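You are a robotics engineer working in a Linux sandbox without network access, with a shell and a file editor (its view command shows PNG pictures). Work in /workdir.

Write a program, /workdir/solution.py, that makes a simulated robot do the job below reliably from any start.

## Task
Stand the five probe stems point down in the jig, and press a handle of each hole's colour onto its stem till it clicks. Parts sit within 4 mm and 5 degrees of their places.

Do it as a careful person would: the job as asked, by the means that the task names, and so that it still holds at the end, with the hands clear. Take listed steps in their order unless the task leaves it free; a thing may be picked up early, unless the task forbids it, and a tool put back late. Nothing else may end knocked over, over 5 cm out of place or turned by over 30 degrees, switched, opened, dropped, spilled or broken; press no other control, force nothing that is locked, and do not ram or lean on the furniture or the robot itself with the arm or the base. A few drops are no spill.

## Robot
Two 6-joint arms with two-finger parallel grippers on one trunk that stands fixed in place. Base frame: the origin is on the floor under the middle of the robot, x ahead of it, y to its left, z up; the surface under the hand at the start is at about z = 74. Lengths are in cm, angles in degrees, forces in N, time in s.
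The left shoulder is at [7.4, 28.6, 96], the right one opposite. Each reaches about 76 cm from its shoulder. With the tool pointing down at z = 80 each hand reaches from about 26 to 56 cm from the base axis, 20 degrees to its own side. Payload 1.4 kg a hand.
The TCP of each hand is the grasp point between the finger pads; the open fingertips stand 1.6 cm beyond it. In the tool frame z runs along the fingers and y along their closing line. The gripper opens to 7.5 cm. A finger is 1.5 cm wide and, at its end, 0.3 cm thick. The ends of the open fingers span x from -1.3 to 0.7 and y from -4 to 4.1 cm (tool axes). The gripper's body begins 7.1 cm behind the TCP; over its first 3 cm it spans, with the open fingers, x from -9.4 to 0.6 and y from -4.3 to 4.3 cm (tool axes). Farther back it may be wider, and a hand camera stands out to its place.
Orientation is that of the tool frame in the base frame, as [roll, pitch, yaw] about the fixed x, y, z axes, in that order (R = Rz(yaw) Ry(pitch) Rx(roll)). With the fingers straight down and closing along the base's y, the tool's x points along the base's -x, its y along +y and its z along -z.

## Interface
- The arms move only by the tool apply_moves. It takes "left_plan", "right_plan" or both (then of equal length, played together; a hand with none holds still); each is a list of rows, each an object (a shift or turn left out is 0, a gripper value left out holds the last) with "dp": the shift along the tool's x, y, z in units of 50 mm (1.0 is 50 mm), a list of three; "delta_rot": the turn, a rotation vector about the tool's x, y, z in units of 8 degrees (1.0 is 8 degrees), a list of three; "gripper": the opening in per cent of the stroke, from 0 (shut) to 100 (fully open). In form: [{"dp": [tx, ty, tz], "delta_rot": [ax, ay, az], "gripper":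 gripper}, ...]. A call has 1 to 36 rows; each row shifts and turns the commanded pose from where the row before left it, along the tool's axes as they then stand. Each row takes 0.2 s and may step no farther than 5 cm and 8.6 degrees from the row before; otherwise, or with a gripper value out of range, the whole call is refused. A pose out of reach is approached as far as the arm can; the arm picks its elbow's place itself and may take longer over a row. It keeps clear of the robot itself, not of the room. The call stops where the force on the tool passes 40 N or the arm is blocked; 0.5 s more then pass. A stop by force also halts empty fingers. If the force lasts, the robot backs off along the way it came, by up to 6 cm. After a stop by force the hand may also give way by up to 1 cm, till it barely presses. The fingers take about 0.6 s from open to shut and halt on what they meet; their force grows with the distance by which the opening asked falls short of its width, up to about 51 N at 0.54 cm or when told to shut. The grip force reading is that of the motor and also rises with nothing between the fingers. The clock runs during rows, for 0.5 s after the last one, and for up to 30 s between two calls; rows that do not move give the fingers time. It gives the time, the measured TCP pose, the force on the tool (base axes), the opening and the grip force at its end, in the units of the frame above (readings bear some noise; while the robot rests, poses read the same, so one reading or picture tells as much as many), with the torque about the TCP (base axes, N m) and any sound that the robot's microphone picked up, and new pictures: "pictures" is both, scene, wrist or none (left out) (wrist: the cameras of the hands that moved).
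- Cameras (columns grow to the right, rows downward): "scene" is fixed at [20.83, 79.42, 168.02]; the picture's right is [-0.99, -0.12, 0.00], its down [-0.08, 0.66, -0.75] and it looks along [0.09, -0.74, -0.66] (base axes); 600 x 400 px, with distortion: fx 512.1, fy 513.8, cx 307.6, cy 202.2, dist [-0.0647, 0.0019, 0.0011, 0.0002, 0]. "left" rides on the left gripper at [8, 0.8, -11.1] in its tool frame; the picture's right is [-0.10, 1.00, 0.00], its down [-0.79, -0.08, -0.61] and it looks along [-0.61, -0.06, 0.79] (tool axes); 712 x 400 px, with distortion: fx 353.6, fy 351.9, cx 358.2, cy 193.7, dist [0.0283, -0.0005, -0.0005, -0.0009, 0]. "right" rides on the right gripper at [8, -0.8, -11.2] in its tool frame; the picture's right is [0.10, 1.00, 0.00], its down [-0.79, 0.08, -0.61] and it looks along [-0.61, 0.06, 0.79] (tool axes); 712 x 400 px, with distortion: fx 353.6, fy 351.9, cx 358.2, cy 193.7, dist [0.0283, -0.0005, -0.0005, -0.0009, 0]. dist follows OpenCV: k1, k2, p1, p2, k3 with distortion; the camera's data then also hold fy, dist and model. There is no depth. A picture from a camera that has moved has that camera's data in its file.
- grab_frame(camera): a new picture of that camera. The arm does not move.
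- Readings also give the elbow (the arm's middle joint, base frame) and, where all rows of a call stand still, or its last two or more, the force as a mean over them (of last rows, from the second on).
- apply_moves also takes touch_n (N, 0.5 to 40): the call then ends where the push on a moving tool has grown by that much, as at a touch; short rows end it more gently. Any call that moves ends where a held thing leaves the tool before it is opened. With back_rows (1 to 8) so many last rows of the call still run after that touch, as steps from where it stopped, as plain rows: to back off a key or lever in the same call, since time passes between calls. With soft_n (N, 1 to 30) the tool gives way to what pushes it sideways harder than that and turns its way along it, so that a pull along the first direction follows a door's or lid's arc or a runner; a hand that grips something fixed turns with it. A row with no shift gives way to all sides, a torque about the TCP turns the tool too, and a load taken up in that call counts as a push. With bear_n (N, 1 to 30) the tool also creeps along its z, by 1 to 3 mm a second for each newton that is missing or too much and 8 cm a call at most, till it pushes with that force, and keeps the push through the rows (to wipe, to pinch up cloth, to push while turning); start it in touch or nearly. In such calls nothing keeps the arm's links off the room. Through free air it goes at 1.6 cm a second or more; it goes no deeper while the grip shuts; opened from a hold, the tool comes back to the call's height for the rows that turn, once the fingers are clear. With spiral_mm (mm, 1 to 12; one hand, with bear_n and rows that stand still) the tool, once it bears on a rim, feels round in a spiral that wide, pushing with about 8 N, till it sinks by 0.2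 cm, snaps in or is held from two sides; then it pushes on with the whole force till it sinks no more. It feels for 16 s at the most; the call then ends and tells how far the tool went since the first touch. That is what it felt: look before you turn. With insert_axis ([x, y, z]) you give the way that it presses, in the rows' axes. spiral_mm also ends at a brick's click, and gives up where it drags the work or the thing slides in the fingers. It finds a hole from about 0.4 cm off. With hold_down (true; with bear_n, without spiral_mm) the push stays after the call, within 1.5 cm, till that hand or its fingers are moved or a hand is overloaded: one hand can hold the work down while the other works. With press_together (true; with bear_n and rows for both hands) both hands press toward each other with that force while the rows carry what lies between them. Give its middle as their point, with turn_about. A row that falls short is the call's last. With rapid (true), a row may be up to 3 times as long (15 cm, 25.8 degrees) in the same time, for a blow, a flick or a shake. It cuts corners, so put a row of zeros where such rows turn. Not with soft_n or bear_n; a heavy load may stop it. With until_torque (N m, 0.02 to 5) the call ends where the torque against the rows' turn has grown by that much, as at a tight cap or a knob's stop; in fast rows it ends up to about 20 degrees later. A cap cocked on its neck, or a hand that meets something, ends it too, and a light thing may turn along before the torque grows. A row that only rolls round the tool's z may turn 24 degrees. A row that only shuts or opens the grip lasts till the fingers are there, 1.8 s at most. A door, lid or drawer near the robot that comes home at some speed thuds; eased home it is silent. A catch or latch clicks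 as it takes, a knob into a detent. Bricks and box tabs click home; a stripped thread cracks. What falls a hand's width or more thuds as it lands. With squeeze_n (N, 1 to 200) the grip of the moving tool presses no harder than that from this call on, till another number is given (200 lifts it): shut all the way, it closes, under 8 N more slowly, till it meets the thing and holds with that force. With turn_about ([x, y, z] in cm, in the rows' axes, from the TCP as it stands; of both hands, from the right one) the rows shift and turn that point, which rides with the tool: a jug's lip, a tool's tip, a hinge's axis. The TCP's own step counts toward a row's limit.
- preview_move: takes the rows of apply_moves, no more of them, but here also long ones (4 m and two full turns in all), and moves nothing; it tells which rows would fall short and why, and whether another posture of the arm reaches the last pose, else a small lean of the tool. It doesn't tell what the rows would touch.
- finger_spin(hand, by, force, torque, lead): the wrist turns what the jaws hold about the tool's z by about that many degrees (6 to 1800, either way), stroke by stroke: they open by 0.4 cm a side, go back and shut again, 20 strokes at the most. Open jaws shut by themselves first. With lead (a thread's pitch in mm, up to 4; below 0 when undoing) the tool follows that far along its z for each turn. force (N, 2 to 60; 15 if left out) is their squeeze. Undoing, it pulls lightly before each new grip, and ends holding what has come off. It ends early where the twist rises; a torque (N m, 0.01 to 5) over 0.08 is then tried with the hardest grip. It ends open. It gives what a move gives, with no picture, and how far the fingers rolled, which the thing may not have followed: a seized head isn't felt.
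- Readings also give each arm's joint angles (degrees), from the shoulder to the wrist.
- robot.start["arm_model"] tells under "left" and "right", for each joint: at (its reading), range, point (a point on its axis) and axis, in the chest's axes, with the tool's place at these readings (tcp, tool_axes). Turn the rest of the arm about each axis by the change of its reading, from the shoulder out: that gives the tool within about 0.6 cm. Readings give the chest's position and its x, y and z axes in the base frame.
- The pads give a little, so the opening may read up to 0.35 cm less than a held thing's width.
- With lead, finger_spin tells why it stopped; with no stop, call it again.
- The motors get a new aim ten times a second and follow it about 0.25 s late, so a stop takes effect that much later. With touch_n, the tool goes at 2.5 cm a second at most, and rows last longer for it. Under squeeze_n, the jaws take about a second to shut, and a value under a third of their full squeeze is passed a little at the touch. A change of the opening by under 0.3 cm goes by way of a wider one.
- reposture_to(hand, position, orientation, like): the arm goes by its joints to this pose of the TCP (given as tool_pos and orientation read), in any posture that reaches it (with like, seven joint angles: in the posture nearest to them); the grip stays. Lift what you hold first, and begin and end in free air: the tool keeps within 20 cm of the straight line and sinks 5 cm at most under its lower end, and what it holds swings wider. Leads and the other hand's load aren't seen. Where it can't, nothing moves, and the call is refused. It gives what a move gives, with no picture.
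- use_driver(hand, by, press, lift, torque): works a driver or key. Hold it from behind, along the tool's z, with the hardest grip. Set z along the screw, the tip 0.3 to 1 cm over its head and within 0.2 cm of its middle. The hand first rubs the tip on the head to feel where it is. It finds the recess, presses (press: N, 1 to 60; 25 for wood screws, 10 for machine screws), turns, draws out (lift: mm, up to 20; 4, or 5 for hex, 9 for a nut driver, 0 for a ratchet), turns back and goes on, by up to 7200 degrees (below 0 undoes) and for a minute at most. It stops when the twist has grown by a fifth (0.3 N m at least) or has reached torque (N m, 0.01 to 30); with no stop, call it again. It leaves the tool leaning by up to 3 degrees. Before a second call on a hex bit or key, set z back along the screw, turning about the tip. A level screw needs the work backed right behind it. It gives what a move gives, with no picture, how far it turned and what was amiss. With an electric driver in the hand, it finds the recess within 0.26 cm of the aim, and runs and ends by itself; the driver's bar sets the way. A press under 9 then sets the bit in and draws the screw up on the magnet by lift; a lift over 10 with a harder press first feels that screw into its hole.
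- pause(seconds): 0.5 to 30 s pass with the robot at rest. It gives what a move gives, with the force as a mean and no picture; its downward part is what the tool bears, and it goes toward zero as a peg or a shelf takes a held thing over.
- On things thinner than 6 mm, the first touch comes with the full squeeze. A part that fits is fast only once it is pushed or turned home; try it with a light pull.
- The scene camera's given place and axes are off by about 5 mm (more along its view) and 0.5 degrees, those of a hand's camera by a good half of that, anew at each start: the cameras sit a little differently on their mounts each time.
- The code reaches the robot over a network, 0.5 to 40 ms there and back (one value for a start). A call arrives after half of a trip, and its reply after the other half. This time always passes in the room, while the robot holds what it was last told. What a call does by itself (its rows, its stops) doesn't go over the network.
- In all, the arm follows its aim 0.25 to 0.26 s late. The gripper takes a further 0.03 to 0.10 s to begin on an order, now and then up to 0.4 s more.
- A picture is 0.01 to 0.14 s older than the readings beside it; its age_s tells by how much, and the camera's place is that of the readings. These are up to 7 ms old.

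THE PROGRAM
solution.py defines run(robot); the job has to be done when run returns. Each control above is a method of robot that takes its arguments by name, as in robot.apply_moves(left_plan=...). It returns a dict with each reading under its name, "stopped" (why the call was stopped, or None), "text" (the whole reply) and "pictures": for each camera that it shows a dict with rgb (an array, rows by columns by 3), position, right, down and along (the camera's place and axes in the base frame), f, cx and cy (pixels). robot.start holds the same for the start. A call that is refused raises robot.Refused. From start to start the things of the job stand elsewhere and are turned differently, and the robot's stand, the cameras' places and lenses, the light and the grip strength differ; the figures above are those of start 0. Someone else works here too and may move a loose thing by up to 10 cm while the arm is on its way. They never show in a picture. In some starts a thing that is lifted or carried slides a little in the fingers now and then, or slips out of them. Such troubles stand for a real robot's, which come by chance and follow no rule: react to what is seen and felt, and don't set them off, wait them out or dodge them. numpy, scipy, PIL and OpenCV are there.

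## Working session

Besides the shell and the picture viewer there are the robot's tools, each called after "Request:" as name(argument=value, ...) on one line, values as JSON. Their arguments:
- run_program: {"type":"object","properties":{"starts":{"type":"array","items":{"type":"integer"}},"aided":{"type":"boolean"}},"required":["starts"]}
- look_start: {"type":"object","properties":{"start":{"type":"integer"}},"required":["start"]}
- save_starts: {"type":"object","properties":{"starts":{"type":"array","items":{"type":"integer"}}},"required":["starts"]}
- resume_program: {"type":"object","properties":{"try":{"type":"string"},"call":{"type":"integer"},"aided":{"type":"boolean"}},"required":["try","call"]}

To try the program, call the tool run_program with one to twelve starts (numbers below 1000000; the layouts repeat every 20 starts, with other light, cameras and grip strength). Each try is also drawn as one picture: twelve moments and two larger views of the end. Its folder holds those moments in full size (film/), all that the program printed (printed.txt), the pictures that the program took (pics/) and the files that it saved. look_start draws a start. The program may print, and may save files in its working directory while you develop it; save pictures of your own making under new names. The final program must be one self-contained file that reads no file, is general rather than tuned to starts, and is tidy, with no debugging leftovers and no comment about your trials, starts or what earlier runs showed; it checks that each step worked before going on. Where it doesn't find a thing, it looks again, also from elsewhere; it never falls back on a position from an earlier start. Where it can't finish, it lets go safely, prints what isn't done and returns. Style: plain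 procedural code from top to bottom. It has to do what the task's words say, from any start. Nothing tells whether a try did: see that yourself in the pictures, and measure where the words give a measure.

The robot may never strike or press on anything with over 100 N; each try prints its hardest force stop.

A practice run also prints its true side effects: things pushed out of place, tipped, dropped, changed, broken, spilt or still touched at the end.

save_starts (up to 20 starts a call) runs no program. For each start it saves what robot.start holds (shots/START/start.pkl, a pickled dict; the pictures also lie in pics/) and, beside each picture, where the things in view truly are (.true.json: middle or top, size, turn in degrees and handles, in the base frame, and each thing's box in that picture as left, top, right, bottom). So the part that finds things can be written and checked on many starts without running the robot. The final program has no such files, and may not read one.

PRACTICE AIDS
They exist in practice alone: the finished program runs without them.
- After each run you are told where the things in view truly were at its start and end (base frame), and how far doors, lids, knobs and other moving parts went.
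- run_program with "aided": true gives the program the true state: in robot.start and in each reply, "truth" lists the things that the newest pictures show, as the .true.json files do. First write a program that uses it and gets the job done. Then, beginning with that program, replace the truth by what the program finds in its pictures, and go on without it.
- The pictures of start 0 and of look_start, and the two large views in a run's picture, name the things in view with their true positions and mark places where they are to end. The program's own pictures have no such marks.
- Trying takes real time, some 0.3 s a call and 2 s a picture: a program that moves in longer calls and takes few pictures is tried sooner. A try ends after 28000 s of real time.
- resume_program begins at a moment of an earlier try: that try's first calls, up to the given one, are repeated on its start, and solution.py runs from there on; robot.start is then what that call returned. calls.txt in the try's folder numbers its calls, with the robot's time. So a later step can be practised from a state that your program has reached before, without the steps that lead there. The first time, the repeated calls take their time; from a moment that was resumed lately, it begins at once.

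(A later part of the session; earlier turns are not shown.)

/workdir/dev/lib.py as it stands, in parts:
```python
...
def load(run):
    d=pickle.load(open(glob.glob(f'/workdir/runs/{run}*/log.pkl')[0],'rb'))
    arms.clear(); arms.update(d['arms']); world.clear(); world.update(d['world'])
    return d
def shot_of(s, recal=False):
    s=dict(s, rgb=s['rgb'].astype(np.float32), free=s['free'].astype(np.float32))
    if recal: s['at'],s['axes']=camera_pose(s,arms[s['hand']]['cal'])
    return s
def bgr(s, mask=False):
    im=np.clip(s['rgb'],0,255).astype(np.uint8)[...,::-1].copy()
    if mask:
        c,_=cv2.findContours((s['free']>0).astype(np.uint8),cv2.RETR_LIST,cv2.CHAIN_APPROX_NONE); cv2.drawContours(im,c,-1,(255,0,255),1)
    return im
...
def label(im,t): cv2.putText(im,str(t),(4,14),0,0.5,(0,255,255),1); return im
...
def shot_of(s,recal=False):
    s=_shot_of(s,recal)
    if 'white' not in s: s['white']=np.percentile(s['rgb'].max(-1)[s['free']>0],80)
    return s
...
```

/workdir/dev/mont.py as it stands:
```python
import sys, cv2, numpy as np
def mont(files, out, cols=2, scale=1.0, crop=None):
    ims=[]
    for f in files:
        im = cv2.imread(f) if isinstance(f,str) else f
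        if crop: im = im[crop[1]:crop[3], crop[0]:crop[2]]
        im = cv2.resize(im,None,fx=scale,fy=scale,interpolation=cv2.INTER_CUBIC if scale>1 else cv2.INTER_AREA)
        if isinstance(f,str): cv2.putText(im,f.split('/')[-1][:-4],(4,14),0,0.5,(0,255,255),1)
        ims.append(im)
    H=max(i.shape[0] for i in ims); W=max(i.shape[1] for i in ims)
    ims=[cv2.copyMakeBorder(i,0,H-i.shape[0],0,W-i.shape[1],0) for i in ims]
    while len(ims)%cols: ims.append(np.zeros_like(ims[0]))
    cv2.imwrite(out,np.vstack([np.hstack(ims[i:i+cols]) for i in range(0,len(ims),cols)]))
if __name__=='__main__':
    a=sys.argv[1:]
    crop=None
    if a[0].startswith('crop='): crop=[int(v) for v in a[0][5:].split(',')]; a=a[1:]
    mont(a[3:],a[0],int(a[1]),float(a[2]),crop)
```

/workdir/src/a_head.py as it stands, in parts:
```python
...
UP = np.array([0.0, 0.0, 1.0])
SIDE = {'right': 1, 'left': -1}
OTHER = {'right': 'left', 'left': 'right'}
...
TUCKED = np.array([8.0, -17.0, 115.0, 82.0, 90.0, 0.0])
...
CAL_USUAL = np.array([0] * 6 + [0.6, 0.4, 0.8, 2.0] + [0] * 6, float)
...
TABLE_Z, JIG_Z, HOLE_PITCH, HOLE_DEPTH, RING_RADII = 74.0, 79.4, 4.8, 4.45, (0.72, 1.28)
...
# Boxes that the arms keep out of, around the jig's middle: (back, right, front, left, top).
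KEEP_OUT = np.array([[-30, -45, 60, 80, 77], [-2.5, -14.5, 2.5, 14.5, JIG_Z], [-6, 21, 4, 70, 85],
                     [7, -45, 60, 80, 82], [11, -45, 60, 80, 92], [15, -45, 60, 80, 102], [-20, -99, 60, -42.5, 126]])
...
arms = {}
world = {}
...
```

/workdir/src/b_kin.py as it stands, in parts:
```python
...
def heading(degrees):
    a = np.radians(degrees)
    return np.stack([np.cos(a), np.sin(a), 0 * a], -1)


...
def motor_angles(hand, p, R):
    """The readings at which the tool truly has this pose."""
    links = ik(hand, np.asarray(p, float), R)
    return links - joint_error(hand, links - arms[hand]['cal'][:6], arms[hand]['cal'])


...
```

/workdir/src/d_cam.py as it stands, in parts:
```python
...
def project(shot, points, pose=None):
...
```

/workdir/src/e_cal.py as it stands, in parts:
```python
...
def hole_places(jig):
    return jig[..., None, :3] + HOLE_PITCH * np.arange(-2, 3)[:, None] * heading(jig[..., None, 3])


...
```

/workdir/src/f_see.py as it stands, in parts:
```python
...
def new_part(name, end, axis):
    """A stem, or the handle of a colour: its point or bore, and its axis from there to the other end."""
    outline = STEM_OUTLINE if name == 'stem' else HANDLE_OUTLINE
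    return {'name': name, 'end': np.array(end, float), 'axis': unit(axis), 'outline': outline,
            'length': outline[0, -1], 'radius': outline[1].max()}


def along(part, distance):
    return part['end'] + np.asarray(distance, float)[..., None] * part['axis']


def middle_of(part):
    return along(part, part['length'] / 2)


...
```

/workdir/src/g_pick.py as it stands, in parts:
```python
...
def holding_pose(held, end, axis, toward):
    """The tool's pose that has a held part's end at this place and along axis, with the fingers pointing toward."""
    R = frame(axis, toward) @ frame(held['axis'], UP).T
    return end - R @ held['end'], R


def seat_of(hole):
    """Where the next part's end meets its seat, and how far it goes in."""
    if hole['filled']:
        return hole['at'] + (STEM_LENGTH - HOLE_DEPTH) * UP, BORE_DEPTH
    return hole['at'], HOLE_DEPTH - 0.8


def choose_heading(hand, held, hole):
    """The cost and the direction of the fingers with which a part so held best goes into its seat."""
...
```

```bash
cd /workdir && df -h . | tail -1; du -sh runs; rm -f dev/best0.pkl; cd dev && cat > t15.py <<'E'
from lib import *
import io, contextlib, time
load('018')
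L=pickle.load(open('lay.pkl','rb'))
for a in arms.values(): a.update(cal=CAL_USUAL.copy(),holds=None,gap=3.0,q=TUCKED,aim=TUCKED)
world['failed']=[]
def quiet(f,*a):
    b=io.StringIO()
    with contextlib.redirect_stdout(b): r=f(*a)
    return r,b.getvalue().strip()
for k,l in L.items():
    js=[j for j in l['jig'] if j[0]=='scene'] or l['jig']
    if not js: print(k,'no jig'); continue
    jig=js[0][1]; world['jig']=np.r_[jig,JIG_Z,90]
    world['holes']=[dict(colour=c,at=at,filled=False,capped=False) for c,at in zip(('black','blue','green','yellow','red'),hole_places(world['jig']))]
    print(k,jig)
    def part_of(t,name):
        ax=heading(np.float64(t['yaw'])); ax=ax*np.sign(ax[1]); p=new_part(name,t['centre'],ax); p['end']=along(p,-p['length']/2); return p
    stems=[part_of(t,'stem') for t in l['things'] if t['name']=='probe stem']
    jobs=[(s,h) for s,h in zip(stems,world['holes'])]+[(part_of(t,h['colour']),h) for h in world['holes'] for t in l['things'] if t['name']==h['colour']+' handle']
    for part,hole in jobs:
        if part['name']!='stem':
            for h in world['holes']: h['filled']=True
        try:
            (key,held,toward),txt=quiet(choose_grip,part,hole); hand=key[0]
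            cost,ang=choose_heading(hand,held,hole); mouth,depth=seat_of(hole)
            p,R=holding_pose(held,mouth,UP,heading(ang)); posts=motor_angles(hand,p+np.outer((2,4.5,-depth),UP),R)
            arms[hand]['holds']=held
            heights = np.arange(0, 24, 1.5) if part['name'] == 'stem' else np.r_[-9:10:1.5, -1, 0.5, 1, 2]
            _,t2=quiet(watching_postures,OTHER[hand],hole,mouth+np.outer(heights,UP),ang-90*SIDE[hand],posts)
            print('   %-6s'%part['name'],middle_of(part)[:2],key[0],key[1],key[2],'c%.0f'%float(txt.split('(')[2].split(')')[0]),'psi',ang,'c%.0f'%cost,t2[6:70])
        except Stuck as e: print('   ',part['name'],middle_of(part),e)
        for a in arms.values(): a['holds']=None
        hole['filled' if part['name']=='stem' else 'capped']=True
E
time python3 t15.py > /tmp/t15.txt; grep -c . /tmp/t15.txt; head -70 /tmp/t15.txt; grep -v "seen" /tmp/t15.txt
```

```text
/dev/vda        252G  2.6G   79G   4% /
1.1G	runs
210
0 [47.7 -9.6]
   stem   [ 23.5 -21.4] right 20 0.0 c0 psi 20.0 c0 left 1508 sight -70.0 [-60.  38.  20. -90.] seen 1.00 [31.61 49.
   stem   [ 27.1 -21.6] right 20 0.0 c1 psi 15.0 c1 left 1432 sight -75.0 [-65.  38.  20. -90.] seen 1.00 [26.35 50.
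   stem   [ 30.7 -21.8] right 20 0.0 c1 psi 15.0 c1 left 1460 sight -75.0 [-65.  38.  20. -90.] seen 1.00 [21.42 45.
   stem   [ 34.3 -21.4] right 20 0.0 c1 psi 15.0 c1 left 1405 sight -75.0 [-65.  38.  20. -90.] seen 1.00 [16.13 43.
   stem   [ 37.9 -21.6] right 20 -8.0 c5 psi 15.0 c1 left 1266 sight -75.0 [ -65.   38.   20. -105.] seen 1.00 [ 8.7 
   black  [32.6  4.1] right 10 0.0 c3 psi 20.0 c0 left 1230 sight -70.0 [ -70.   38.   24. -105.] seen 1.00 [27.03
   blue   [25.8  1.8] right 20 0.0 c10 psi -10.0 c9 left 397 sight -100.0 [ -70.   38.   24. -105.] seen 1.00 [22.94
   green  [39.4  6.4] right 0 -8.0 c34 psi -5.0 c7 left 605 sight -95.0 [ -75.   38.   24. -105.] seen 1.00 [16.63 
   yellow [29.2  2.9] right 10 0.0 c11 psi -5.0 c8 left 494 sight -95.0 [ -75.   38.   24. -105.] seen 1.00 [11.28 
   red    [36.   5.2] right 0 0.0 c17 psi -5.0 c7 left 452 sight -95.0 [-95.  38.  28.  30.] seen 1.00 [ 21.49  22
1 [ 47.5 -10.6]
   stem   [ 27.8 -26.6] right 20 0.0 c0 psi 20.0 c0 left 1472 sight -70.0 [-60.  38.  20. -90.] seen 1.00 [32.65 50.
   stem   [ 31.3 -25.8] right 20 0.0 c1 psi 15.0 c1 left 1435 sight -75.0 [-65.  38.  20. -90.] seen 1.00 [27.42 50.
   stem   [ 34.8 -24.9] right 20 0.0 c1 psi 15.0 c1 left 1467 sight -75.0 [-65.  38.  20. -90.] seen 1.00 [22.56 46.
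   stem   [ 38.2 -23.4] right 20 0.0 c1 psi 15.0 c1 left 1440 sight -75.0 [-65.  38.  20. -90.] seen 1.00 [17.33 43.
   stem   [ 41.6 -22.5] right 20 0.0 c13 psi 15.0 c1 left 1307 sight -75.0 [ -65.   38.   20. -105.] seen 1.00 [ 9.98
   black  [33.2  4.7] left 20 0.0 c11 psi -20.0 c0 right 281 sight 70.0 [ 50.  30.  20. 105.] seen 1.00 [-20.69  31
   blue   [26.1  5.7] left 30 0.0 c10 psi -20.0 c2 right 452 sight 70.0 [50. 38. 24. 75.] seen 1.00 [-11.02  26.3  
    green [40.4  3.7 75.7] no hand reaches the green handle as it lies
   yellow [29.7  5.2] left 20 0.0 c7 psi -20.0 c2 right 733 sight 70.0 [60. 38. 28. 90.] seen 1.00 [-4.04 29.43 68
   red    [36.8  4.2] right 0 -16.0 c40 psi -5.0 c7 left 478 sight -95.0 [-95.  38.  28.  30.] seen 1.00 [ 22.96  22
2 [53.1 -5.4]
   stem   [ 28.9 -20. ] right 20 0.0 c0 psi 20.0 c0 left 1290 sight -70.0 [ -60.   38.   20. -105.] seen 1.00 [24.04
   stem   [ 32.5 -20.1] right 20 0.0 c1 psi 15.0 c1 left 1166 sight -75.0 [ -65.   38.   20. -105.] seen 1.00 [18.68
   stem   [ 36.1 -20.2] right 20 0.0 c1 psi 15.0 c1 left 1149 sight -75.0 [ -65.   38.   20. -105.] seen 1.00 [13.67
   stem   [ 39.7 -19.7] right 20 0.0 c1 psi 15.0 c1 left 1107 sight -75.0 [ -65.   38.   20. -105.] seen 1.00 [ 8.45
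   stem   [ 43.3 -19.8] right 20 -8.0 c5 psi 15.0 c1 left 995 sight -75.0 [ -65.   38.   20. -105.] seen 1.00 [ 3.09 
   black  [37.3 -1.9] right 10 0.0 c4 psi 20.0 c0 left 1033 sight -70.0 [ -60.   38.   24. -105.] seen 1.00 [22.6 
   blue   [30.1 -1.4] right 10 0.0 c11 psi -5.0 c8 left 376 sight -95.0 [ -65.   38.   24. -105.] seen 1.00 [16.13 
   green  [44.5 -2.4] right 0 -8.0 c25 psi -5.0 c7 left 391 sight -95.0 [ -65.   38.   24. -105.] seen 1.00 [10.87 
   yellow [33.7 -1.6] right 10 0.0 c11 psi -5.0 c8 left 320 sight -95.0 [ -65.   38.   24. -105.] seen 1.00 [ 5.41 
   red    [40.9 -2.1] right 0 0.0 c13 psi -5.0 c7 left 282 sight -95.0 [-95.  30.  28.  30.] seen 1.00 [ 12.45  29
3 [ 53.8 -19.6]
   stem   [ 30.2 -19.1] right 20 0.0 c0 psi 20.0 c0 left 715 sight -70.0 [-70.  38.  28.  75.] seen 1.00 [ 57.41  49
   stem   [ 33.8 -18.7] right 20 0.0 c1 psi 15.0 c1 left 838 sight -75.0 [-75.  38.  28.  75.] seen 1.00 [ 51.98  35
   stem   [ 37.4 -18.3] right 20 0.0 c1 psi 15.0 c1 left 978 sight -75.0 [ -55.   38.   20. -105.] seen 1.00 [29.02 
   stem   [ 40.9 -17.4] right 20 0.0 c1 psi 15.0 c1 left 1073 sight -75.0 [ -65.   38.   24. -105.] seen 1.00 [20.66
   stem   [ 44.5 -17. ] right 20 0.0 c1 psi 15.0 c1 left 1130 sight -75.0 [ -65.   38.   20. -105.] seen 1.00 [18.24
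   black  [36.7  3.1] right 0 0.0 c7 psi 20.0 c0 left 541 sight -70.0 [-70.  38.  28.  90.] seen 1.00 [ 57.39  40
   blue   [29.6  2.1] right 10 0.0 c11 psi -5.0 c8 left 287 sight -95.0 [ -55.   38.   24. -105.] seen 1.00 [32.03 
   green  [43.8  4.1] right 0 -8.0 c35 psi -5.0 c7 left 356 sight -95.0 [ -55.   38.   24. -105.] seen 1.00 [27.48 
   yellow [33.1  2.6] right 10 0.0 c12 psi -5.0 c8 left 386 sight -95.0 [-55.  38.  24. -90.] seen 1.00 [23.38 46.5
   red    [40.3  3.6] right 0 0.0 c20 psi -5.0 c7 left 410 sight -95.0 [ -65.   38.   24. -105.] seen 1.00 [15.71 
4 [52.7 -4.5]
   stem   [ 30.8 -16.7] right 20 0.0 c0 psi 20.0 c0 left 1326 sight -70.0 [ -60.   38.   20. -105.] seen 1.00 [23.32
   stem   [ 34.4 -17.3] right 20 0.0 c1 psi 15.0 c1 left 1188 sight -75.0 [ -65.   38.   20. -105.] seen 1.00 [17.89
   stem   [ 37.9 -17.9] right 20 0.0 c1 psi 15.0 c1 left 1172 sight -75.0 [ -65.   38.   20. -105.] seen 1.00 [12.81
   stem   [ 41.6 -17.9] right 20 -8.0 c5 psi 15.0 c1 left 1111 sight -75.0 [ -65.   38.   20. -105.] seen 1.00 [ 7.51
   stem   [ 45.1 -18.6] right 20 -8.0 c15 psi 15.0 c1 left 969 sight -75.0 [ -65.   38.   20. -105.] seen 1.00 [ 2.09 
   black  [38.4  8.9] left 20 0.0 c6 psi -20.0 c0 right 466 sight 70.0 [ 60.  30.  20. 105.] seen 1.00 [-10.15  49
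   blue   [31.2  9.3] left 20 0.0 c4 psi -20.0 c2 right 730 sight 70.0 [ 60.  38.  24. 105.] seen 1.00 [-6.5  44.3
    green [45.6  8.5 75.7] no hand reaches the green handle as it lies
   yellow [34.8  9.1] left 20 0.0 c2 psi -20.0 c2 right 888 sight 70.0 [60. 38. 28. 90.] seen 1.00 [ 3.9  40.94 50
   red    [42.   8.7] left 20 -16.0 c31 psi -20.0 c2 right 915 sight 70.0 [60. 38. 28. 90.] seen 1.00 [ 9.72 39.97 52
5 [47.9  0.2]
   stem   [ 25.8 -10.9] right 20 0.0 c0 psi 20.0 c0 left 1665 sight -70.0 [-60.  38.  20. -90.] seen 1.00 [21.54 40.
   stem   [ 29.4 -11.3] right 20 0.0 c1 psi 15.0 c1 left 1391 sight -75.0 [-65.  38.  20. -90.] seen 1.00 [15.84 43.
   stem   [ 33.  -11.7] right 20 0.0 c1 psi 15.0 c1 left 1254 sight -75.0 [ -65.   38.   20. -105.] seen 1.00 [ 8.42
   stem   [ 36.6 -11.6] right 20 0.0 c2 psi 15.0 c1 left 1056 sight -75.0 [ -65.   38.   20. -105.] seen 1.00 [ 2.43
   stem   [ 40.2 -12. ] right 20 -8.0 c13 psi 15.0 c1 left 841 sight -75.0 [ -65.   38.   20. -105.] seen 1.00 [-3.61 
   black  [33.2  8.2] left 20 0.0 c0 psi -20.0 c0 right 593 sight 70.0 [60. 38. 24. 90.] seen 1.00 [-5.   34.95 65
   blue   [26.  9.] left 30 0.0 c6 psi -20.0 c2 right 899 sight 70.0 [60. 38. 24. 90.] seen 1.00 [ 1.33 31.77 71
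   green  [40.4  7.5] left 20 0.0 c15 psi -20.0 c2 right 1001 sight 70.0 [60. 38. 28. 90.] seen 1.00 [ 4.21 27.06 7
   yellow [29.6  8.6] left 20 0.0 c3 psi -20.0 c2 right 1073 sight 70.0 [60. 38. 28. 90.] seen 1.00 [10.68 26.41 7
   red    [36.8  7.8] left 20 0.0 c7 psi -20.0 c2 right 1082 sight 70.0 [60. 38. 28. 90.] seen 1.00 [17.74 31.17 6
6 [ 52.9 -10.9]
   stem   [ 30.  -19.2] right 20 0.0 c0 psi 20.0 c0 left 1158 sight -70.0 [ -60.   38.   20. -105.] seen 1.00 [29.31
   stem   [ 33.6 -19.3] right 20 0.0 c1 psi 15.0 c1 left 1109 sight -75.0 [ -65.   38.   20. -105.] seen 1.00 [24.15
   stem   [ 37.2 -19.3] right 20 0.0 c1 psi 15.0 c1 left 1177 sight -75.0 [ -65.   38.   20. -105.] seen 1.00 [19.45
0 [47.7 -9.6]
1 [ 47.5 -10.6]
    green [40.4  3.7 75.7] no hand reaches the green handle as it lies
2 [53.1 -5.4]
3 [ 53.8 -19.6]
4 [52.7 -4.5]
    green [45.6  8.5 75.7] no hand reaches the green handle as it lies
5 [47.9  0.2]
6 [ 52.9 -10.9]
7 [52.6 -8. ]
8 [53.3  5.8]
9 [53.  -4.3]
10 [ 54.  -11.4]
11 no jig
12 [48.8 -5.1]
13 [50.5  0.1]
14 [47.6  1.2]
15 [47.6 -3.5]
16 [53.3 -6.1]
17 [ 53.5 -17.1]
    green [45.8 -2.  75.7] no hand reaches the green handle as it lies
18 [52.8  5.3]
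19 [ 53.1 -15.6]
real	2m12.311s
user	1m53.224s
sys	0m14.151s
```

```bash
cd /workdir/dev && python3 - <<'E'
from lib import *
d=load('015'); a=[shot_of(d['log'][i]) for i in (0,1,3)]
d=load('018'); a+=[shot_of(d['log'][i]) for i in (0,1,4)]
for s in a: print(s['at'])
mont([label(bgr(s),k) for k,s in enumerate(a)],'/workdir/v/a.png',2,1.25)
E
```

```text
[ 19.32   0.19 105.23]
[34.99  1.16 97.15]
[37.15  1.94 90.12]
[ 19.32   0.25 105.18]
[41.82 -1.91 95.05]
[42.14 -2.08 94.48]
```

View /workdir/v/a.png

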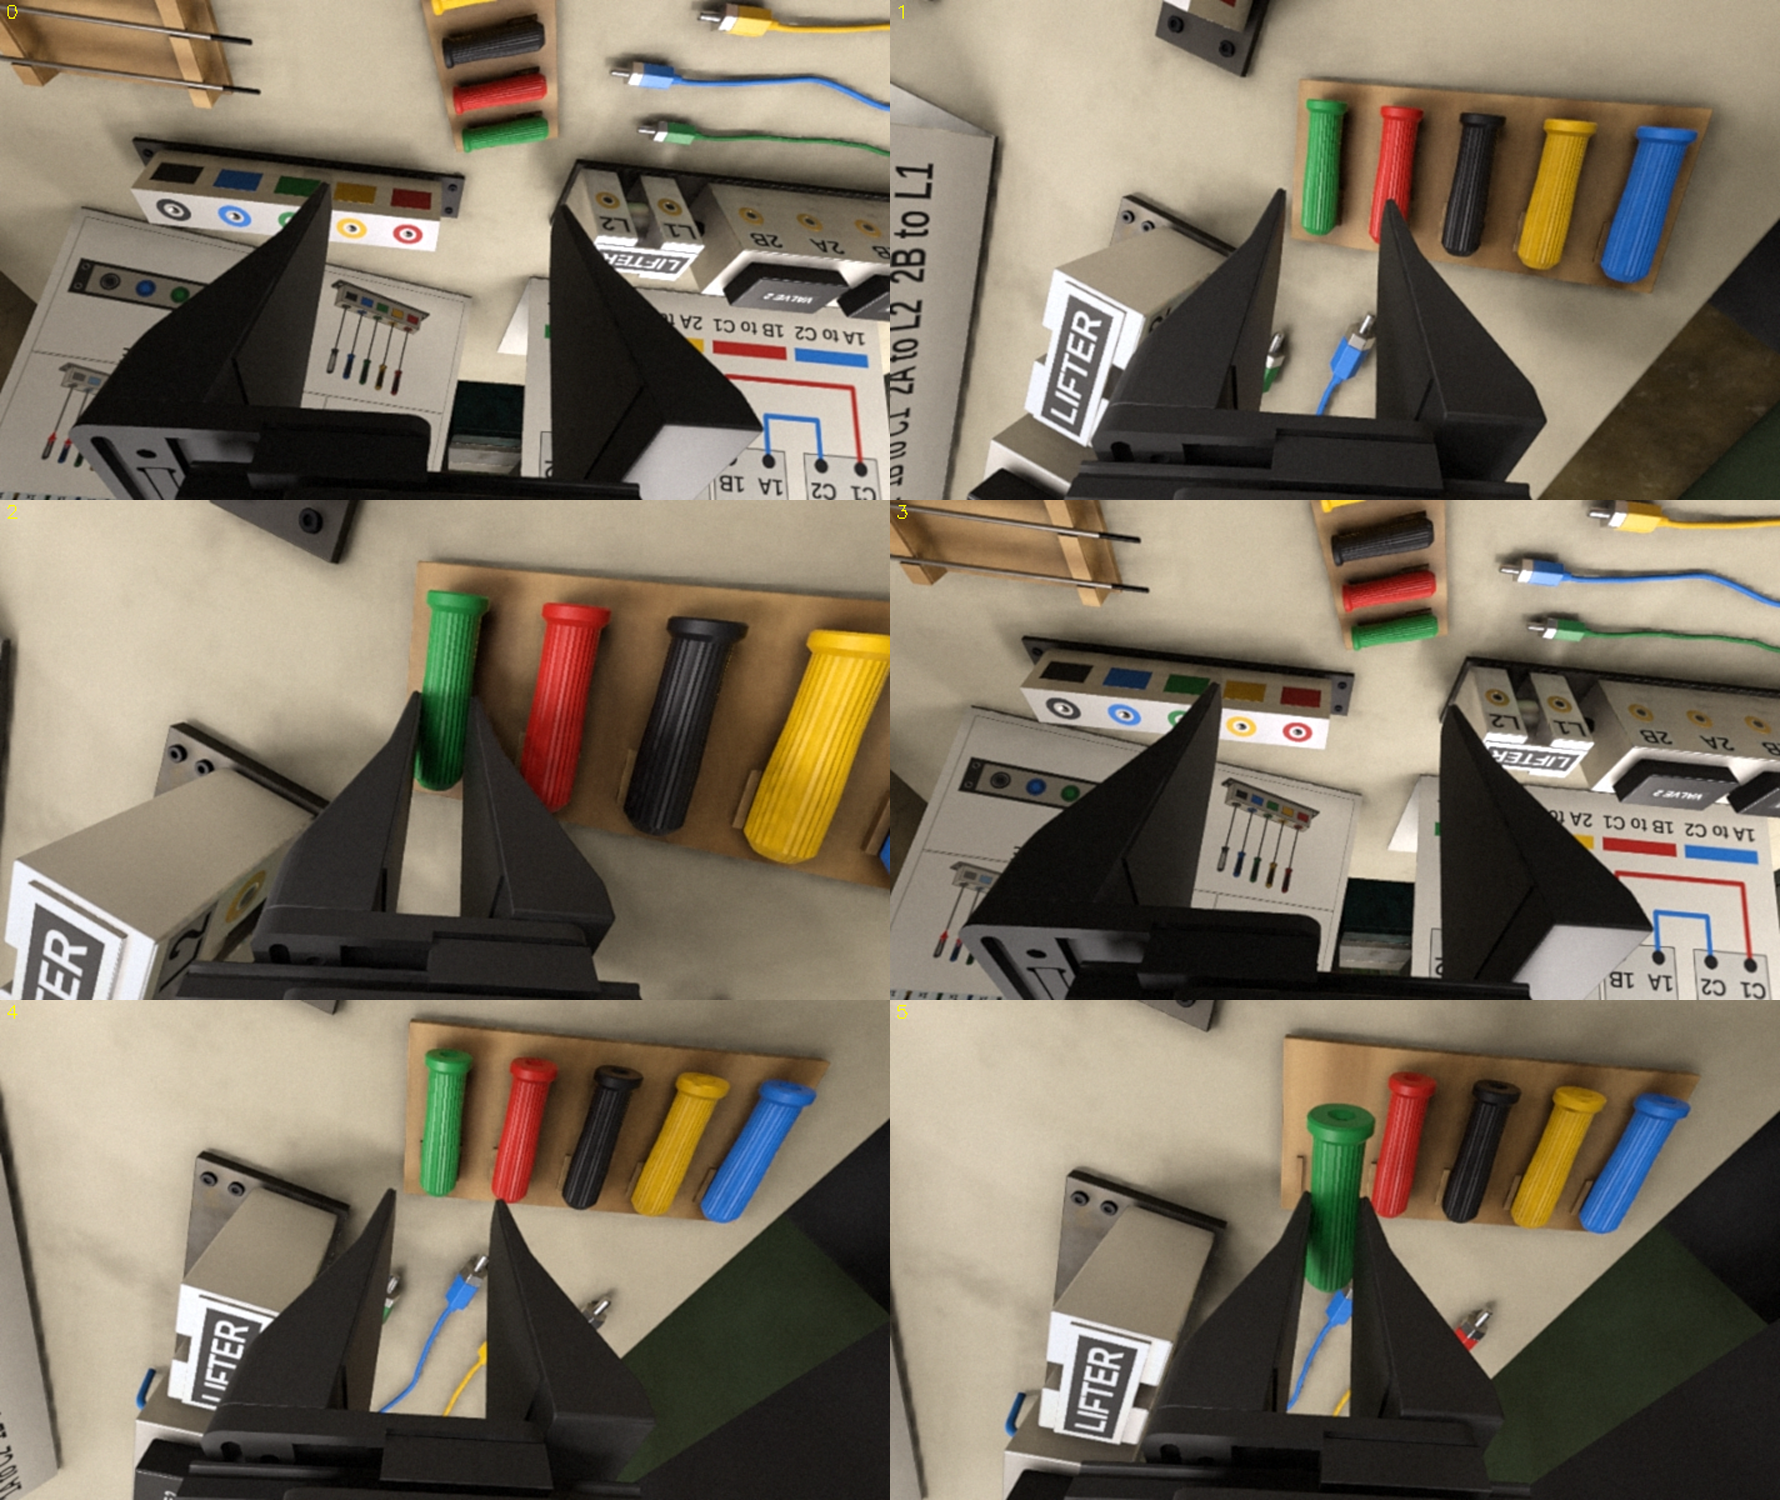

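```bash
cd /workdir/dev && python3 - <<'E'
from lib import *
from scipy.optimize import least_squares
d=load('015'); a=[shot_of(d['log'][i]) for i in (0,1,3)]
d=load('018'); a+=[shot_of(d['log'][i]) for i in (0,1,4)]
def tri(name,obs):
    f=lambda X: np.concatenate([project(a[k],X)-(np.array(uv)-[890*(k%2),500*(k//2)])/1.25 for k,uv in obs])
    r=least_squares(f,[45,15,80]); print(name,r.x-np.r_[world['jig'][:2],0],abs(r.fun).max())
tri('lifter top far',[(1,(1052,268)),(2,(15,857)),(4,(183,1272)),(5,(1052,1311))])
tri('lifter top near',[(1,(1143,318)),(2,(157,942)),(5,(1171,1342))])
tri('plate near',[(0,(578,160)),(5,(1226,1222))])
tri('plate far',[(1,(1127,195)),(2,(175,723)),(5,(1071,1171))])
tri('valve top far',[(1,(985,478)),(5,(1005,1462))])
tri('jig plate corner',[(1,(1245,74)),(2,(335,561)),(5,(1209,1029)),(0,(464,177))])
E
python3 - <<'E'
import cv2,sys
sys.path.insert(0,'/workdir/dev')
from mont import mont
mont([cv2.imread(f'/workdir/shots/{n}/pics/000_scene.png') for n in (1,4,17,8,9,13)],'/workdir/v/a.png',2,1.5)
E
```

```text
lifter top far [-0.44 23.76 82.37] 6.839445680331636
lifter top near [-4.82 24.18 82.31] 1.714566050040986
plate near [-5.39 23.85 73.88] 1.2205133308946614
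plate far [ 2.36 23.32 74.34] 2.6892442401909875
valve top far [ 2.16 40.44 80.8 ] 2.336248450338587
jig plate corner [-2.38 14.21 74.19] 2.8988205339210253
```

View /workdir/v/a.png

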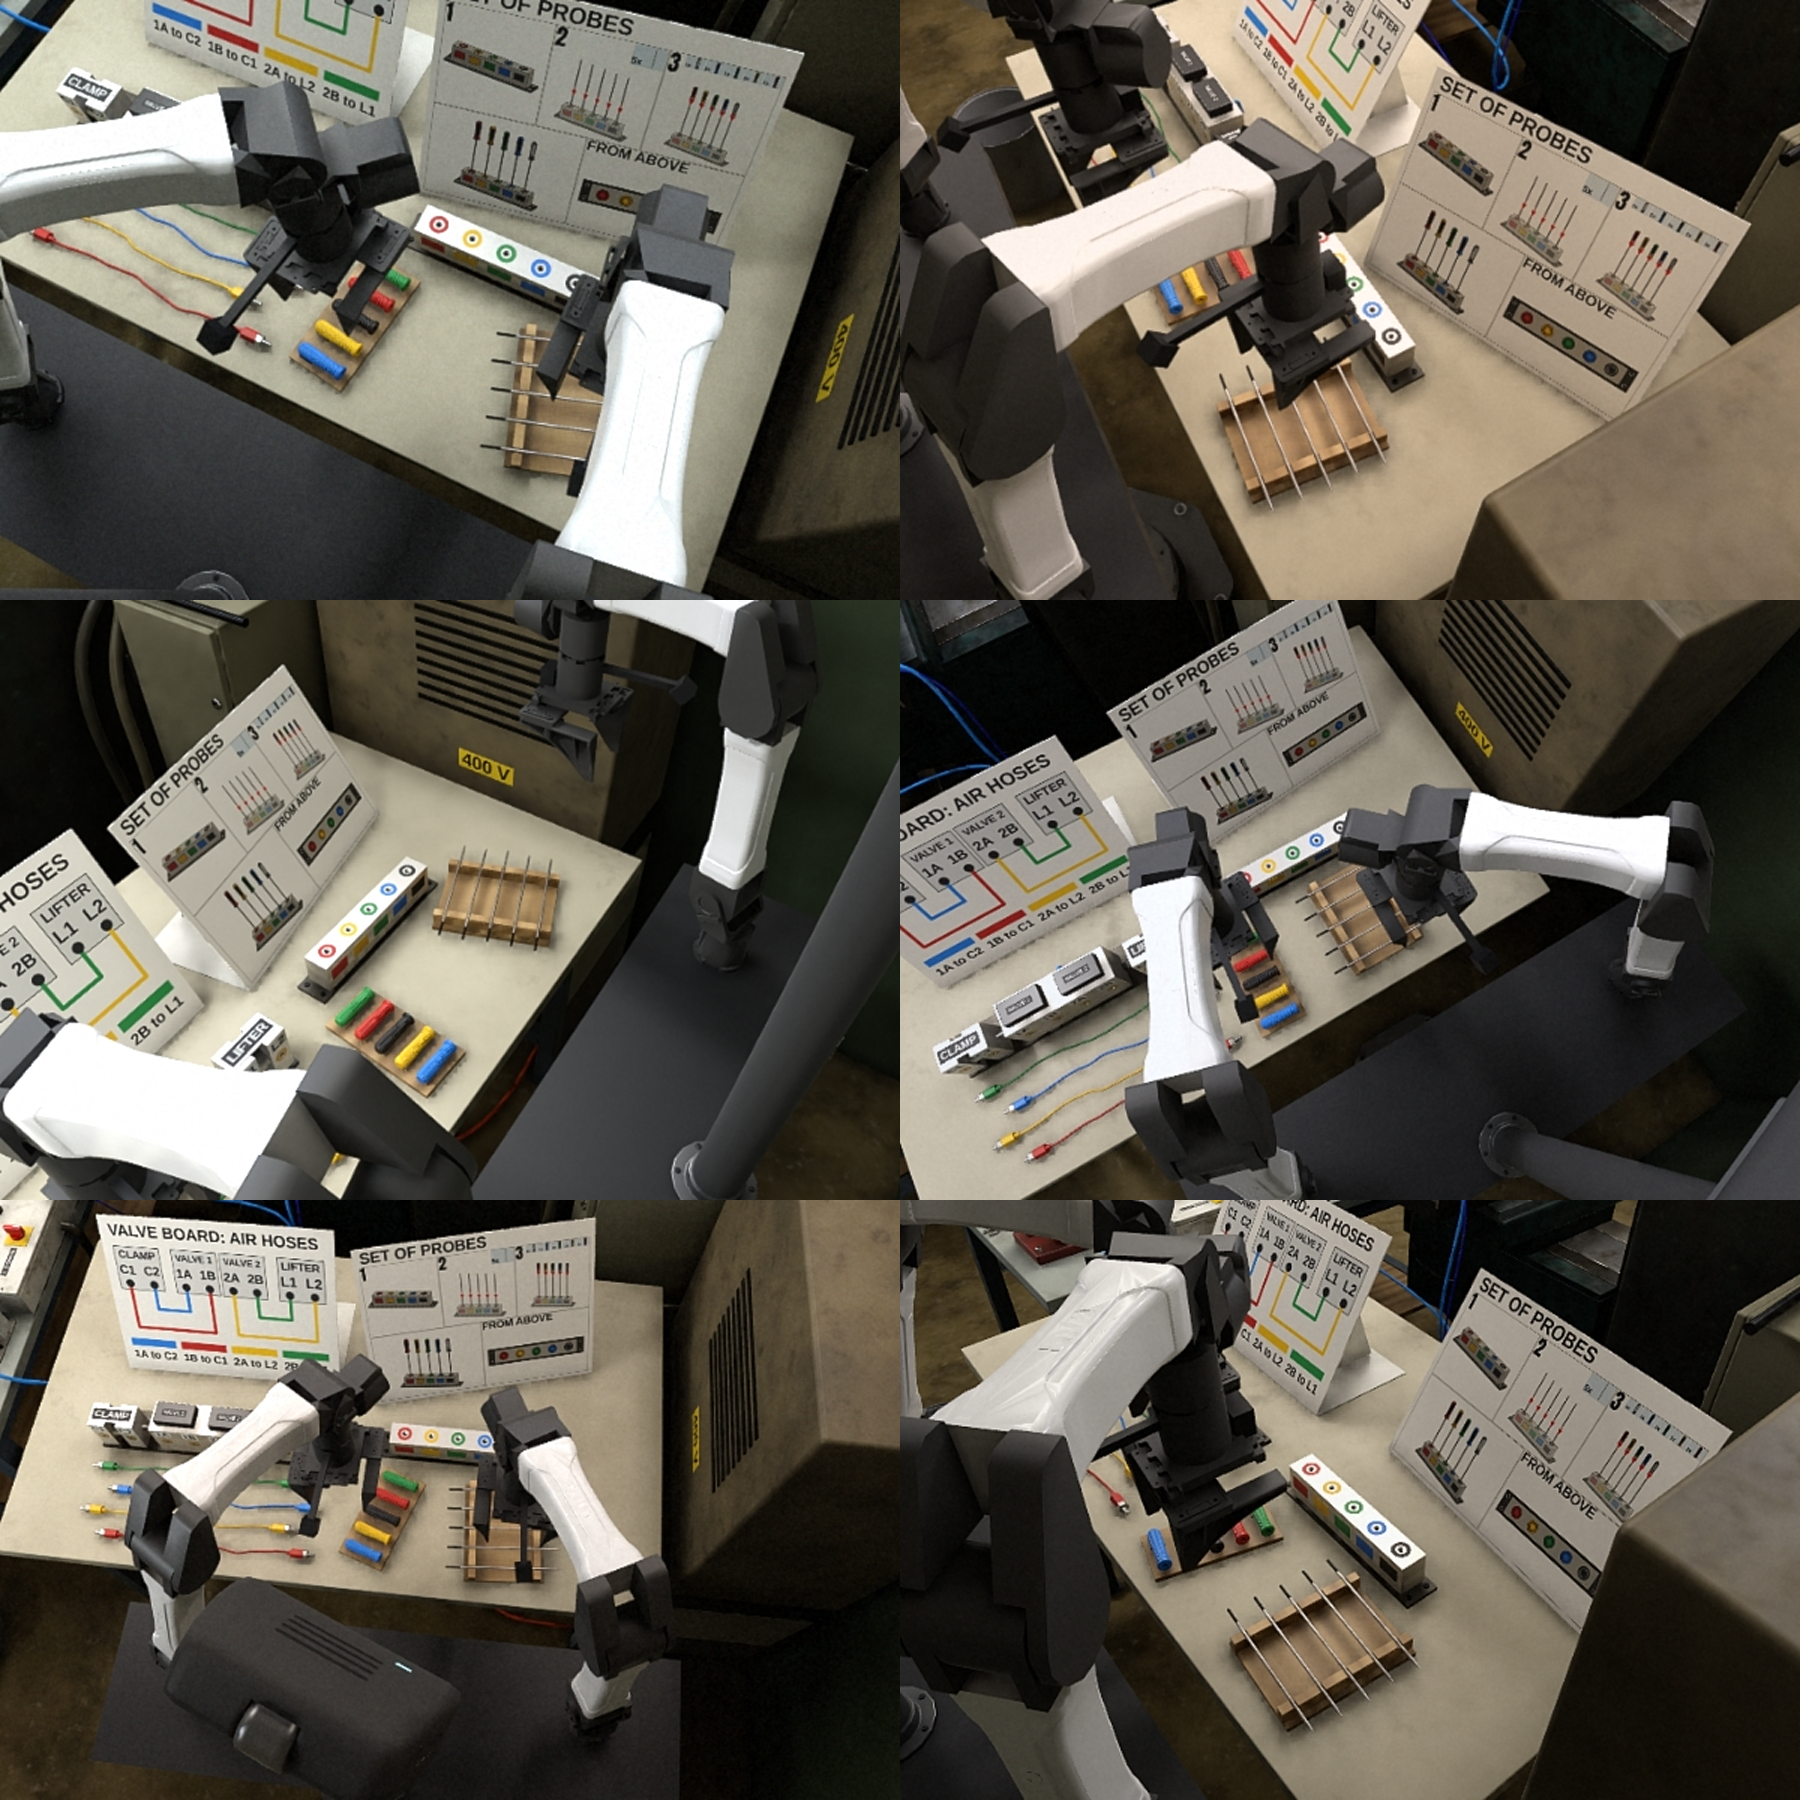

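```bash
cd /workdir && sed -i 's/\[-2.5, -14.5, 2.5, 14.5, JIG_Z\], \[-6, 21, 4, 70, 85\]/[-2.1, -12.3, 2.1, 12.3, JIG_Z], [-5.3, 23.7, 4, 70, 83]/' src/a_head.py && cd dev && sed -i "s/^    for part,hole in jobs:/    for part,hole in jobs:\n        if part['name']=='stem' and len(sys.argv)>1: continue/" t15.py && python3 t15.py h > /tmp/t15.txt; awk '{ if ($0 !~ /seen/ || $0 ~ /green|red|blue/) print}' /tmp/t15.txt | cut -c1-140
```

```text
0 [47.7 -9.6]
   blue   [25.8  1.8] right 20 0.0 c10 psi -10.0 c9 left 397 sight -100.0 [ -70.   38.   24. -105.] seen 1.00 [22.94
   green  [39.4  6.4] right 0 -8.0 c29 psi -5.0 c7 left 605 sight -95.0 [ -75.   38.   24. -105.] seen 1.00 [16.63 
   red    [36.   5.2] right 0 0.0 c13 psi -5.0 c7 left 452 sight -95.0 [-95.  38.  28.  30.] seen 1.00 [ 21.49  22
1 [ 47.5 -10.6]
   blue   [26.1  5.7] left 30 0.0 c10 psi -20.0 c2 right 452 sight 70.0 [50. 38. 24. 75.] seen 1.00 [-11.02  26.3  
   green  [40.4  3.7] left 0 0.0 c25 psi -20.0 c2 right 688 sight 70.0 [50. 38. 28. 75.] seen 1.00 [-8.08 19.91 76
   red    [36.8  4.2] right 0 0.0 c23 psi -5.0 c7 left 478 sight -95.0 [-95.  38.  28.  30.] seen 1.00 [ 22.96  22
2 [53.1 -5.4]
   blue   [30.1 -1.4] right 10 0.0 c11 psi -5.0 c8 left 376 sight -95.0 [ -65.   38.   24. -105.] seen 1.00 [16.13 
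   green  [44.5 -2.4] right 0 -8.0 c24 psi -5.0 c7 left 391 sight -95.0 [ -65.   38.   24. -105.] seen 1.00 [10.87 
   red    [40.9 -2.1] right 0 0.0 c13 psi -5.0 c7 left 282 sight -95.0 [-95.  30.  28.  30.] seen 1.00 [ 12.45  29
3 [ 53.8 -19.6]
   blue   [29.6  2.1] right 10 0.0 c11 psi -5.0 c8 left 287 sight -95.0 [ -55.   38.   24. -105.] seen 1.00 [32.03 
   green  [43.8  4.1] right 0 -8.0 c32 psi -5.0 c7 left 356 sight -95.0 [ -55.   38.   24. -105.] seen 1.00 [27.48 
   red    [40.3  3.6] right 0 0.0 c17 psi -5.0 c7 left 410 sight -95.0 [ -65.   38.   24. -105.] seen 1.00 [15.71 
4 [52.7 -4.5]
   blue   [31.2  9.3] left 20 0.0 c4 psi -20.0 c2 right 730 sight 70.0 [ 60.  38.  24. 105.] seen 1.00 [-6.5  44.3
   green  [45.6  8.5] left 10 0.0 c18 psi -20.0 c2 right 839 sight 70.0 [ 60.  38.  28. 105.] seen 1.00 [-4.12 37.9
   red    [42.   8.7] left 10 0.0 c16 psi -20.0 c2 right 943 sight 70.0 [60. 38. 28. 90.] seen 1.00 [ 9.72 39.97 52
5 [47.9  0.2]
   blue   [26.  9.] left 30 0.0 c6 psi -20.0 c2 right 899 sight 70.0 [60. 38. 24. 90.] seen 1.00 [ 1.33 31.77 71
   green  [40.4  7.5] left 20 0.0 c13 psi -20.0 c2 right 1001 sight 70.0 [60. 38. 28. 90.] seen 1.00 [ 4.21 27.06 7
   red    [36.8  7.8] left 20 0.0 c2 psi -20.0 c2 right 1082 sight 70.0 [60. 38. 28. 90.] seen 1.00 [17.74 31.17 6
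6 [ 52.9 -10.9]
   blue   [29.6 -1. ] right 20 0.0 c10 psi -10.0 c9 left 269 sight -100.0 [-100.   22.   28.   45.] seen 0.94 [ 27.5
   green  [43.7  1.8] right 0 -8.0 c23 psi -5.0 c7 left 417 sight -95.0 [ -65.   38.   24. -105.] seen 1.00 [16.94 
   red    [40.2  1.1] right 0 0.0 c13 psi -5.0 c7 left 378 sight -95.0 [-95.  30.  28.  30.] seen 1.00 [ 19.48  32
7 [52.6 -8. ]
   blue   [31.5  2.2] left 20 0.0 c2 psi -20.0 c2 right 599 sight 70.0 [50. 38. 24. 90.] seen 1.00 [-9.18 34.59 66
   green  [45.2 -2.3] left 0 -8.0 c29 psi -20.0 c2 right 788 sight 70.0 [50. 38. 28. 90.] seen 1.00 [-6.41 27.64 72
   red    [41.8 -1.2] left 20 0.0 c14 psi -20.0 c2 right 886 sight 70.0 [60. 38. 28. 90.] seen 1.00 [ 5.5  40.11 52
8 [53.3  5.8]
   blue   [29.9 20.5] left 20 0.0 c2 psi -20.0 c2 right 1013 sight 70.0 [ 60.  38.  24. 105.] seen 1.00 [ 6.01 39.
   green  [44.2 20. ] left 0 0.0 c19 psi -20.0 c2 right 1046 sight 70.0 [ 60.  38.  28. 105.] seen 1.00 [ 9.72 38.
   red    [40.6 20.1] left 20 0.0 c11 psi -20.0 c2 right 829 sight 70.0 [50. 38. 28. 75.] seen 1.00 [25.39 38.54 51
9 [53.  -4.3]
   blue   [31.8  9.3] left 20 0.0 c2 psi -20.0 c2 right 740 sight 70.0 [ 60.  38.  24. 105.] seen 1.00 [-6.22 45.0
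   green  [45.4  4.6] left 20 0.0 c16 psi -20.0 c2 right 814 sight 70.0 [ 60.  38.  28. 105.] seen 1.00 [-3.84 38.6
   red    [42.   5.8] left 20 0.0 c4 psi -20.0 c2 right 908 sight 70.0 [60. 38. 28. 90.] seen 1.00 [ 9.89 41.01 51
10 [ 54.  -11.4]
   blue   [30.4 -2.2] right 10 0.0 c11 psi -5.0 c8 left 354 sight -95.0 [-55.  38.  24. -90.] seen 1.00 [24.7  49.0
   green  [44.7 -3.7] left 20 0.0 c15 psi -20.0 c2 right 594 sight 70.0 [50. 38. 28. 90.] seen 1.00 [-10.61  34.52 
   red    [41.1 -3.3] left 20 0.0 c12 psi -20.0 c2 right 813 sight 70.0 [50. 38. 28. 90.] seen 1.00 [ 2.   27.7  72
11 no jig
12 [48.8 -5.1]
   blue   [25.7 10.1] left 20 0.0 c2 psi -20.0 c2 right 699 sight 70.0 [ 60.  38.  24. 105.] seen 1.00 [-7.88 34.5
   green  [39.1  5.1] left 20 0.0 c8 psi -20.0 c2 right 811 sight 70.0 [60. 38. 28. 90.] seen 1.00 [-2.98 32.3  64
   red    [35.8  6.3] left 20 0.0 c6 psi -20.0 c2 right 1011 sight 70.0 [60. 38. 28. 90.] seen 1.00 [ 9.81 28.67 7
13 [50.5  0.1]
   blue   [30.2 13.3] left 20 0.0 c2 psi -20.0 c2 right 918 sight 70.0 [60. 38. 24. 90.] seen 1.00 [ 1.13 38.97 59
   green  [44.2  9.9] left 20 -8.0 c23 psi -20.0 c2 right 966 sight 70.0 [60. 38. 28. 90.] seen 1.00 [ 3.84 34.06 62
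   red    [40.7 10.7] left 20 0.0 c7 psi -20.0 c2 right 984 sight 70.0 [60. 38. 28. 90.] seen 1.00 [15.82 34.29 63
14 [47.6  1.2]
   blue   [24.6  9.8] left 30 0.0 c13 psi -20.0 c2 right 939 sight 70.0 [60. 38. 24. 75.] seen 1.00 [ 5.35 33.03 63
   green  [39.  10.1] left 20 0.0 c7 psi -20.0 c2 right 1028 sight 70.0 [60. 38. 28. 90.] seen 1.00 [ 5.61 26.02 7
   red    [35.4 10.1] left 20 0.0 c4 psi -20.0 c2 right 1093 sight 70.0 [60. 38. 28. 90.] seen 1.00 [19.08 30.82 7
15 [47.6 -3.5]
   blue   [27.2  3.5] right 20 0.0 c9 psi -10.0 c9 left 364 sight -100.0 [ -70.   38.   24. -105.] seen 1.00 [15.37
   green  [39.4 11.2] right 0 -8.0 c27 psi -5.0 c7 left 517 sight -95.0 [ -75.   38.   24. -105.] seen 1.00 [ 9.82 
   red    [36.3  9.3] right 10 -8.0 c20 psi -5.0 c8 left 263 sight -95.0 [ -65.   38.   24. -105.] seen 1.00 [-2.64 
16 [53.3 -6.1]
   blue   [31.6  8.5] left 20 0.0 c2 psi -20.0 c2 right 677 sight 70.0 [50. 38. 24. 90.] seen 1.00 [-6.63 34.69 66
   green  [45.5  4.5] left 20 0.0 c11 psi -20.0 c2 right 757 sight 70.0 [ 60.  38.  28. 105.] seen 1.00 [-6.06 41.3
   red    [42.   5.5] left 10 0.0 c8 psi -20.0 c2 right 912 sight 70.0 [60. 38. 28. 90.] seen 1.00 [ 7.7  42.18 48
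17 [ 53.5 -17.1]
   blue   [31.4 -1. ] right 10 0.0 c11 psi -5.0 c8 left 324 sight -95.0 [ -55.   38.   24. -105.] seen 1.00 [29.88 
   green  [45.8 -2. ] right 0 -16.0 c42 psi -5.0 c7 left 388 sight -95.0 [-55.  38.  24. -90.] seen 1.00 [25.83 48.5
   red    [42.2 -1.7] right 0 0.0 c23 psi -5.0 c7 left 411 sight -95.0 [-95.  38.  28.  45.] seen 0.94 [ 27.17  33
18 [52.8  5.3]
   blue   [31.5 11.7] right 0 -8.0 c27 psi -5.0 c7 left 337 sight -95.0 [ -65.   38.   24. -105.] seen 1.00 [ 4.17 
   green  [45.5 15.2] left 20 0.0 c13 psi -20.0 c2 right 986 sight 70.0 [ 60.  38.  28. 105.] seen 1.00 [ 9.21 37.0
   red    [42.  14.3] left 20 0.0 c9 psi -20.0 c2 right 854 sight 70.0 [60. 38. 28. 90.] seen 1.00 [20.85 45.09 45
19 [ 53.1 -15.6]
   blue   [30.3 -5.1] right 20 0.0 c9 psi -10.0 c9 left 261 sight -100.0 [-100.   22.   28.   45.] seen 0.94 [ 32.2
   green  [44.6 -3.5] right 0 0.0 c17 psi -5.0 c7 left 409 sight -95.0 [-55.  38.  24. -90.] seen 1.00 [24.51 45.1
   red    [41.  -3.9] right 10 0.0 c11 psi -5.0 c8 left 373 sight -95.0 [-95.  38.  33.  45.] seen 1.00 [  23.71   
```

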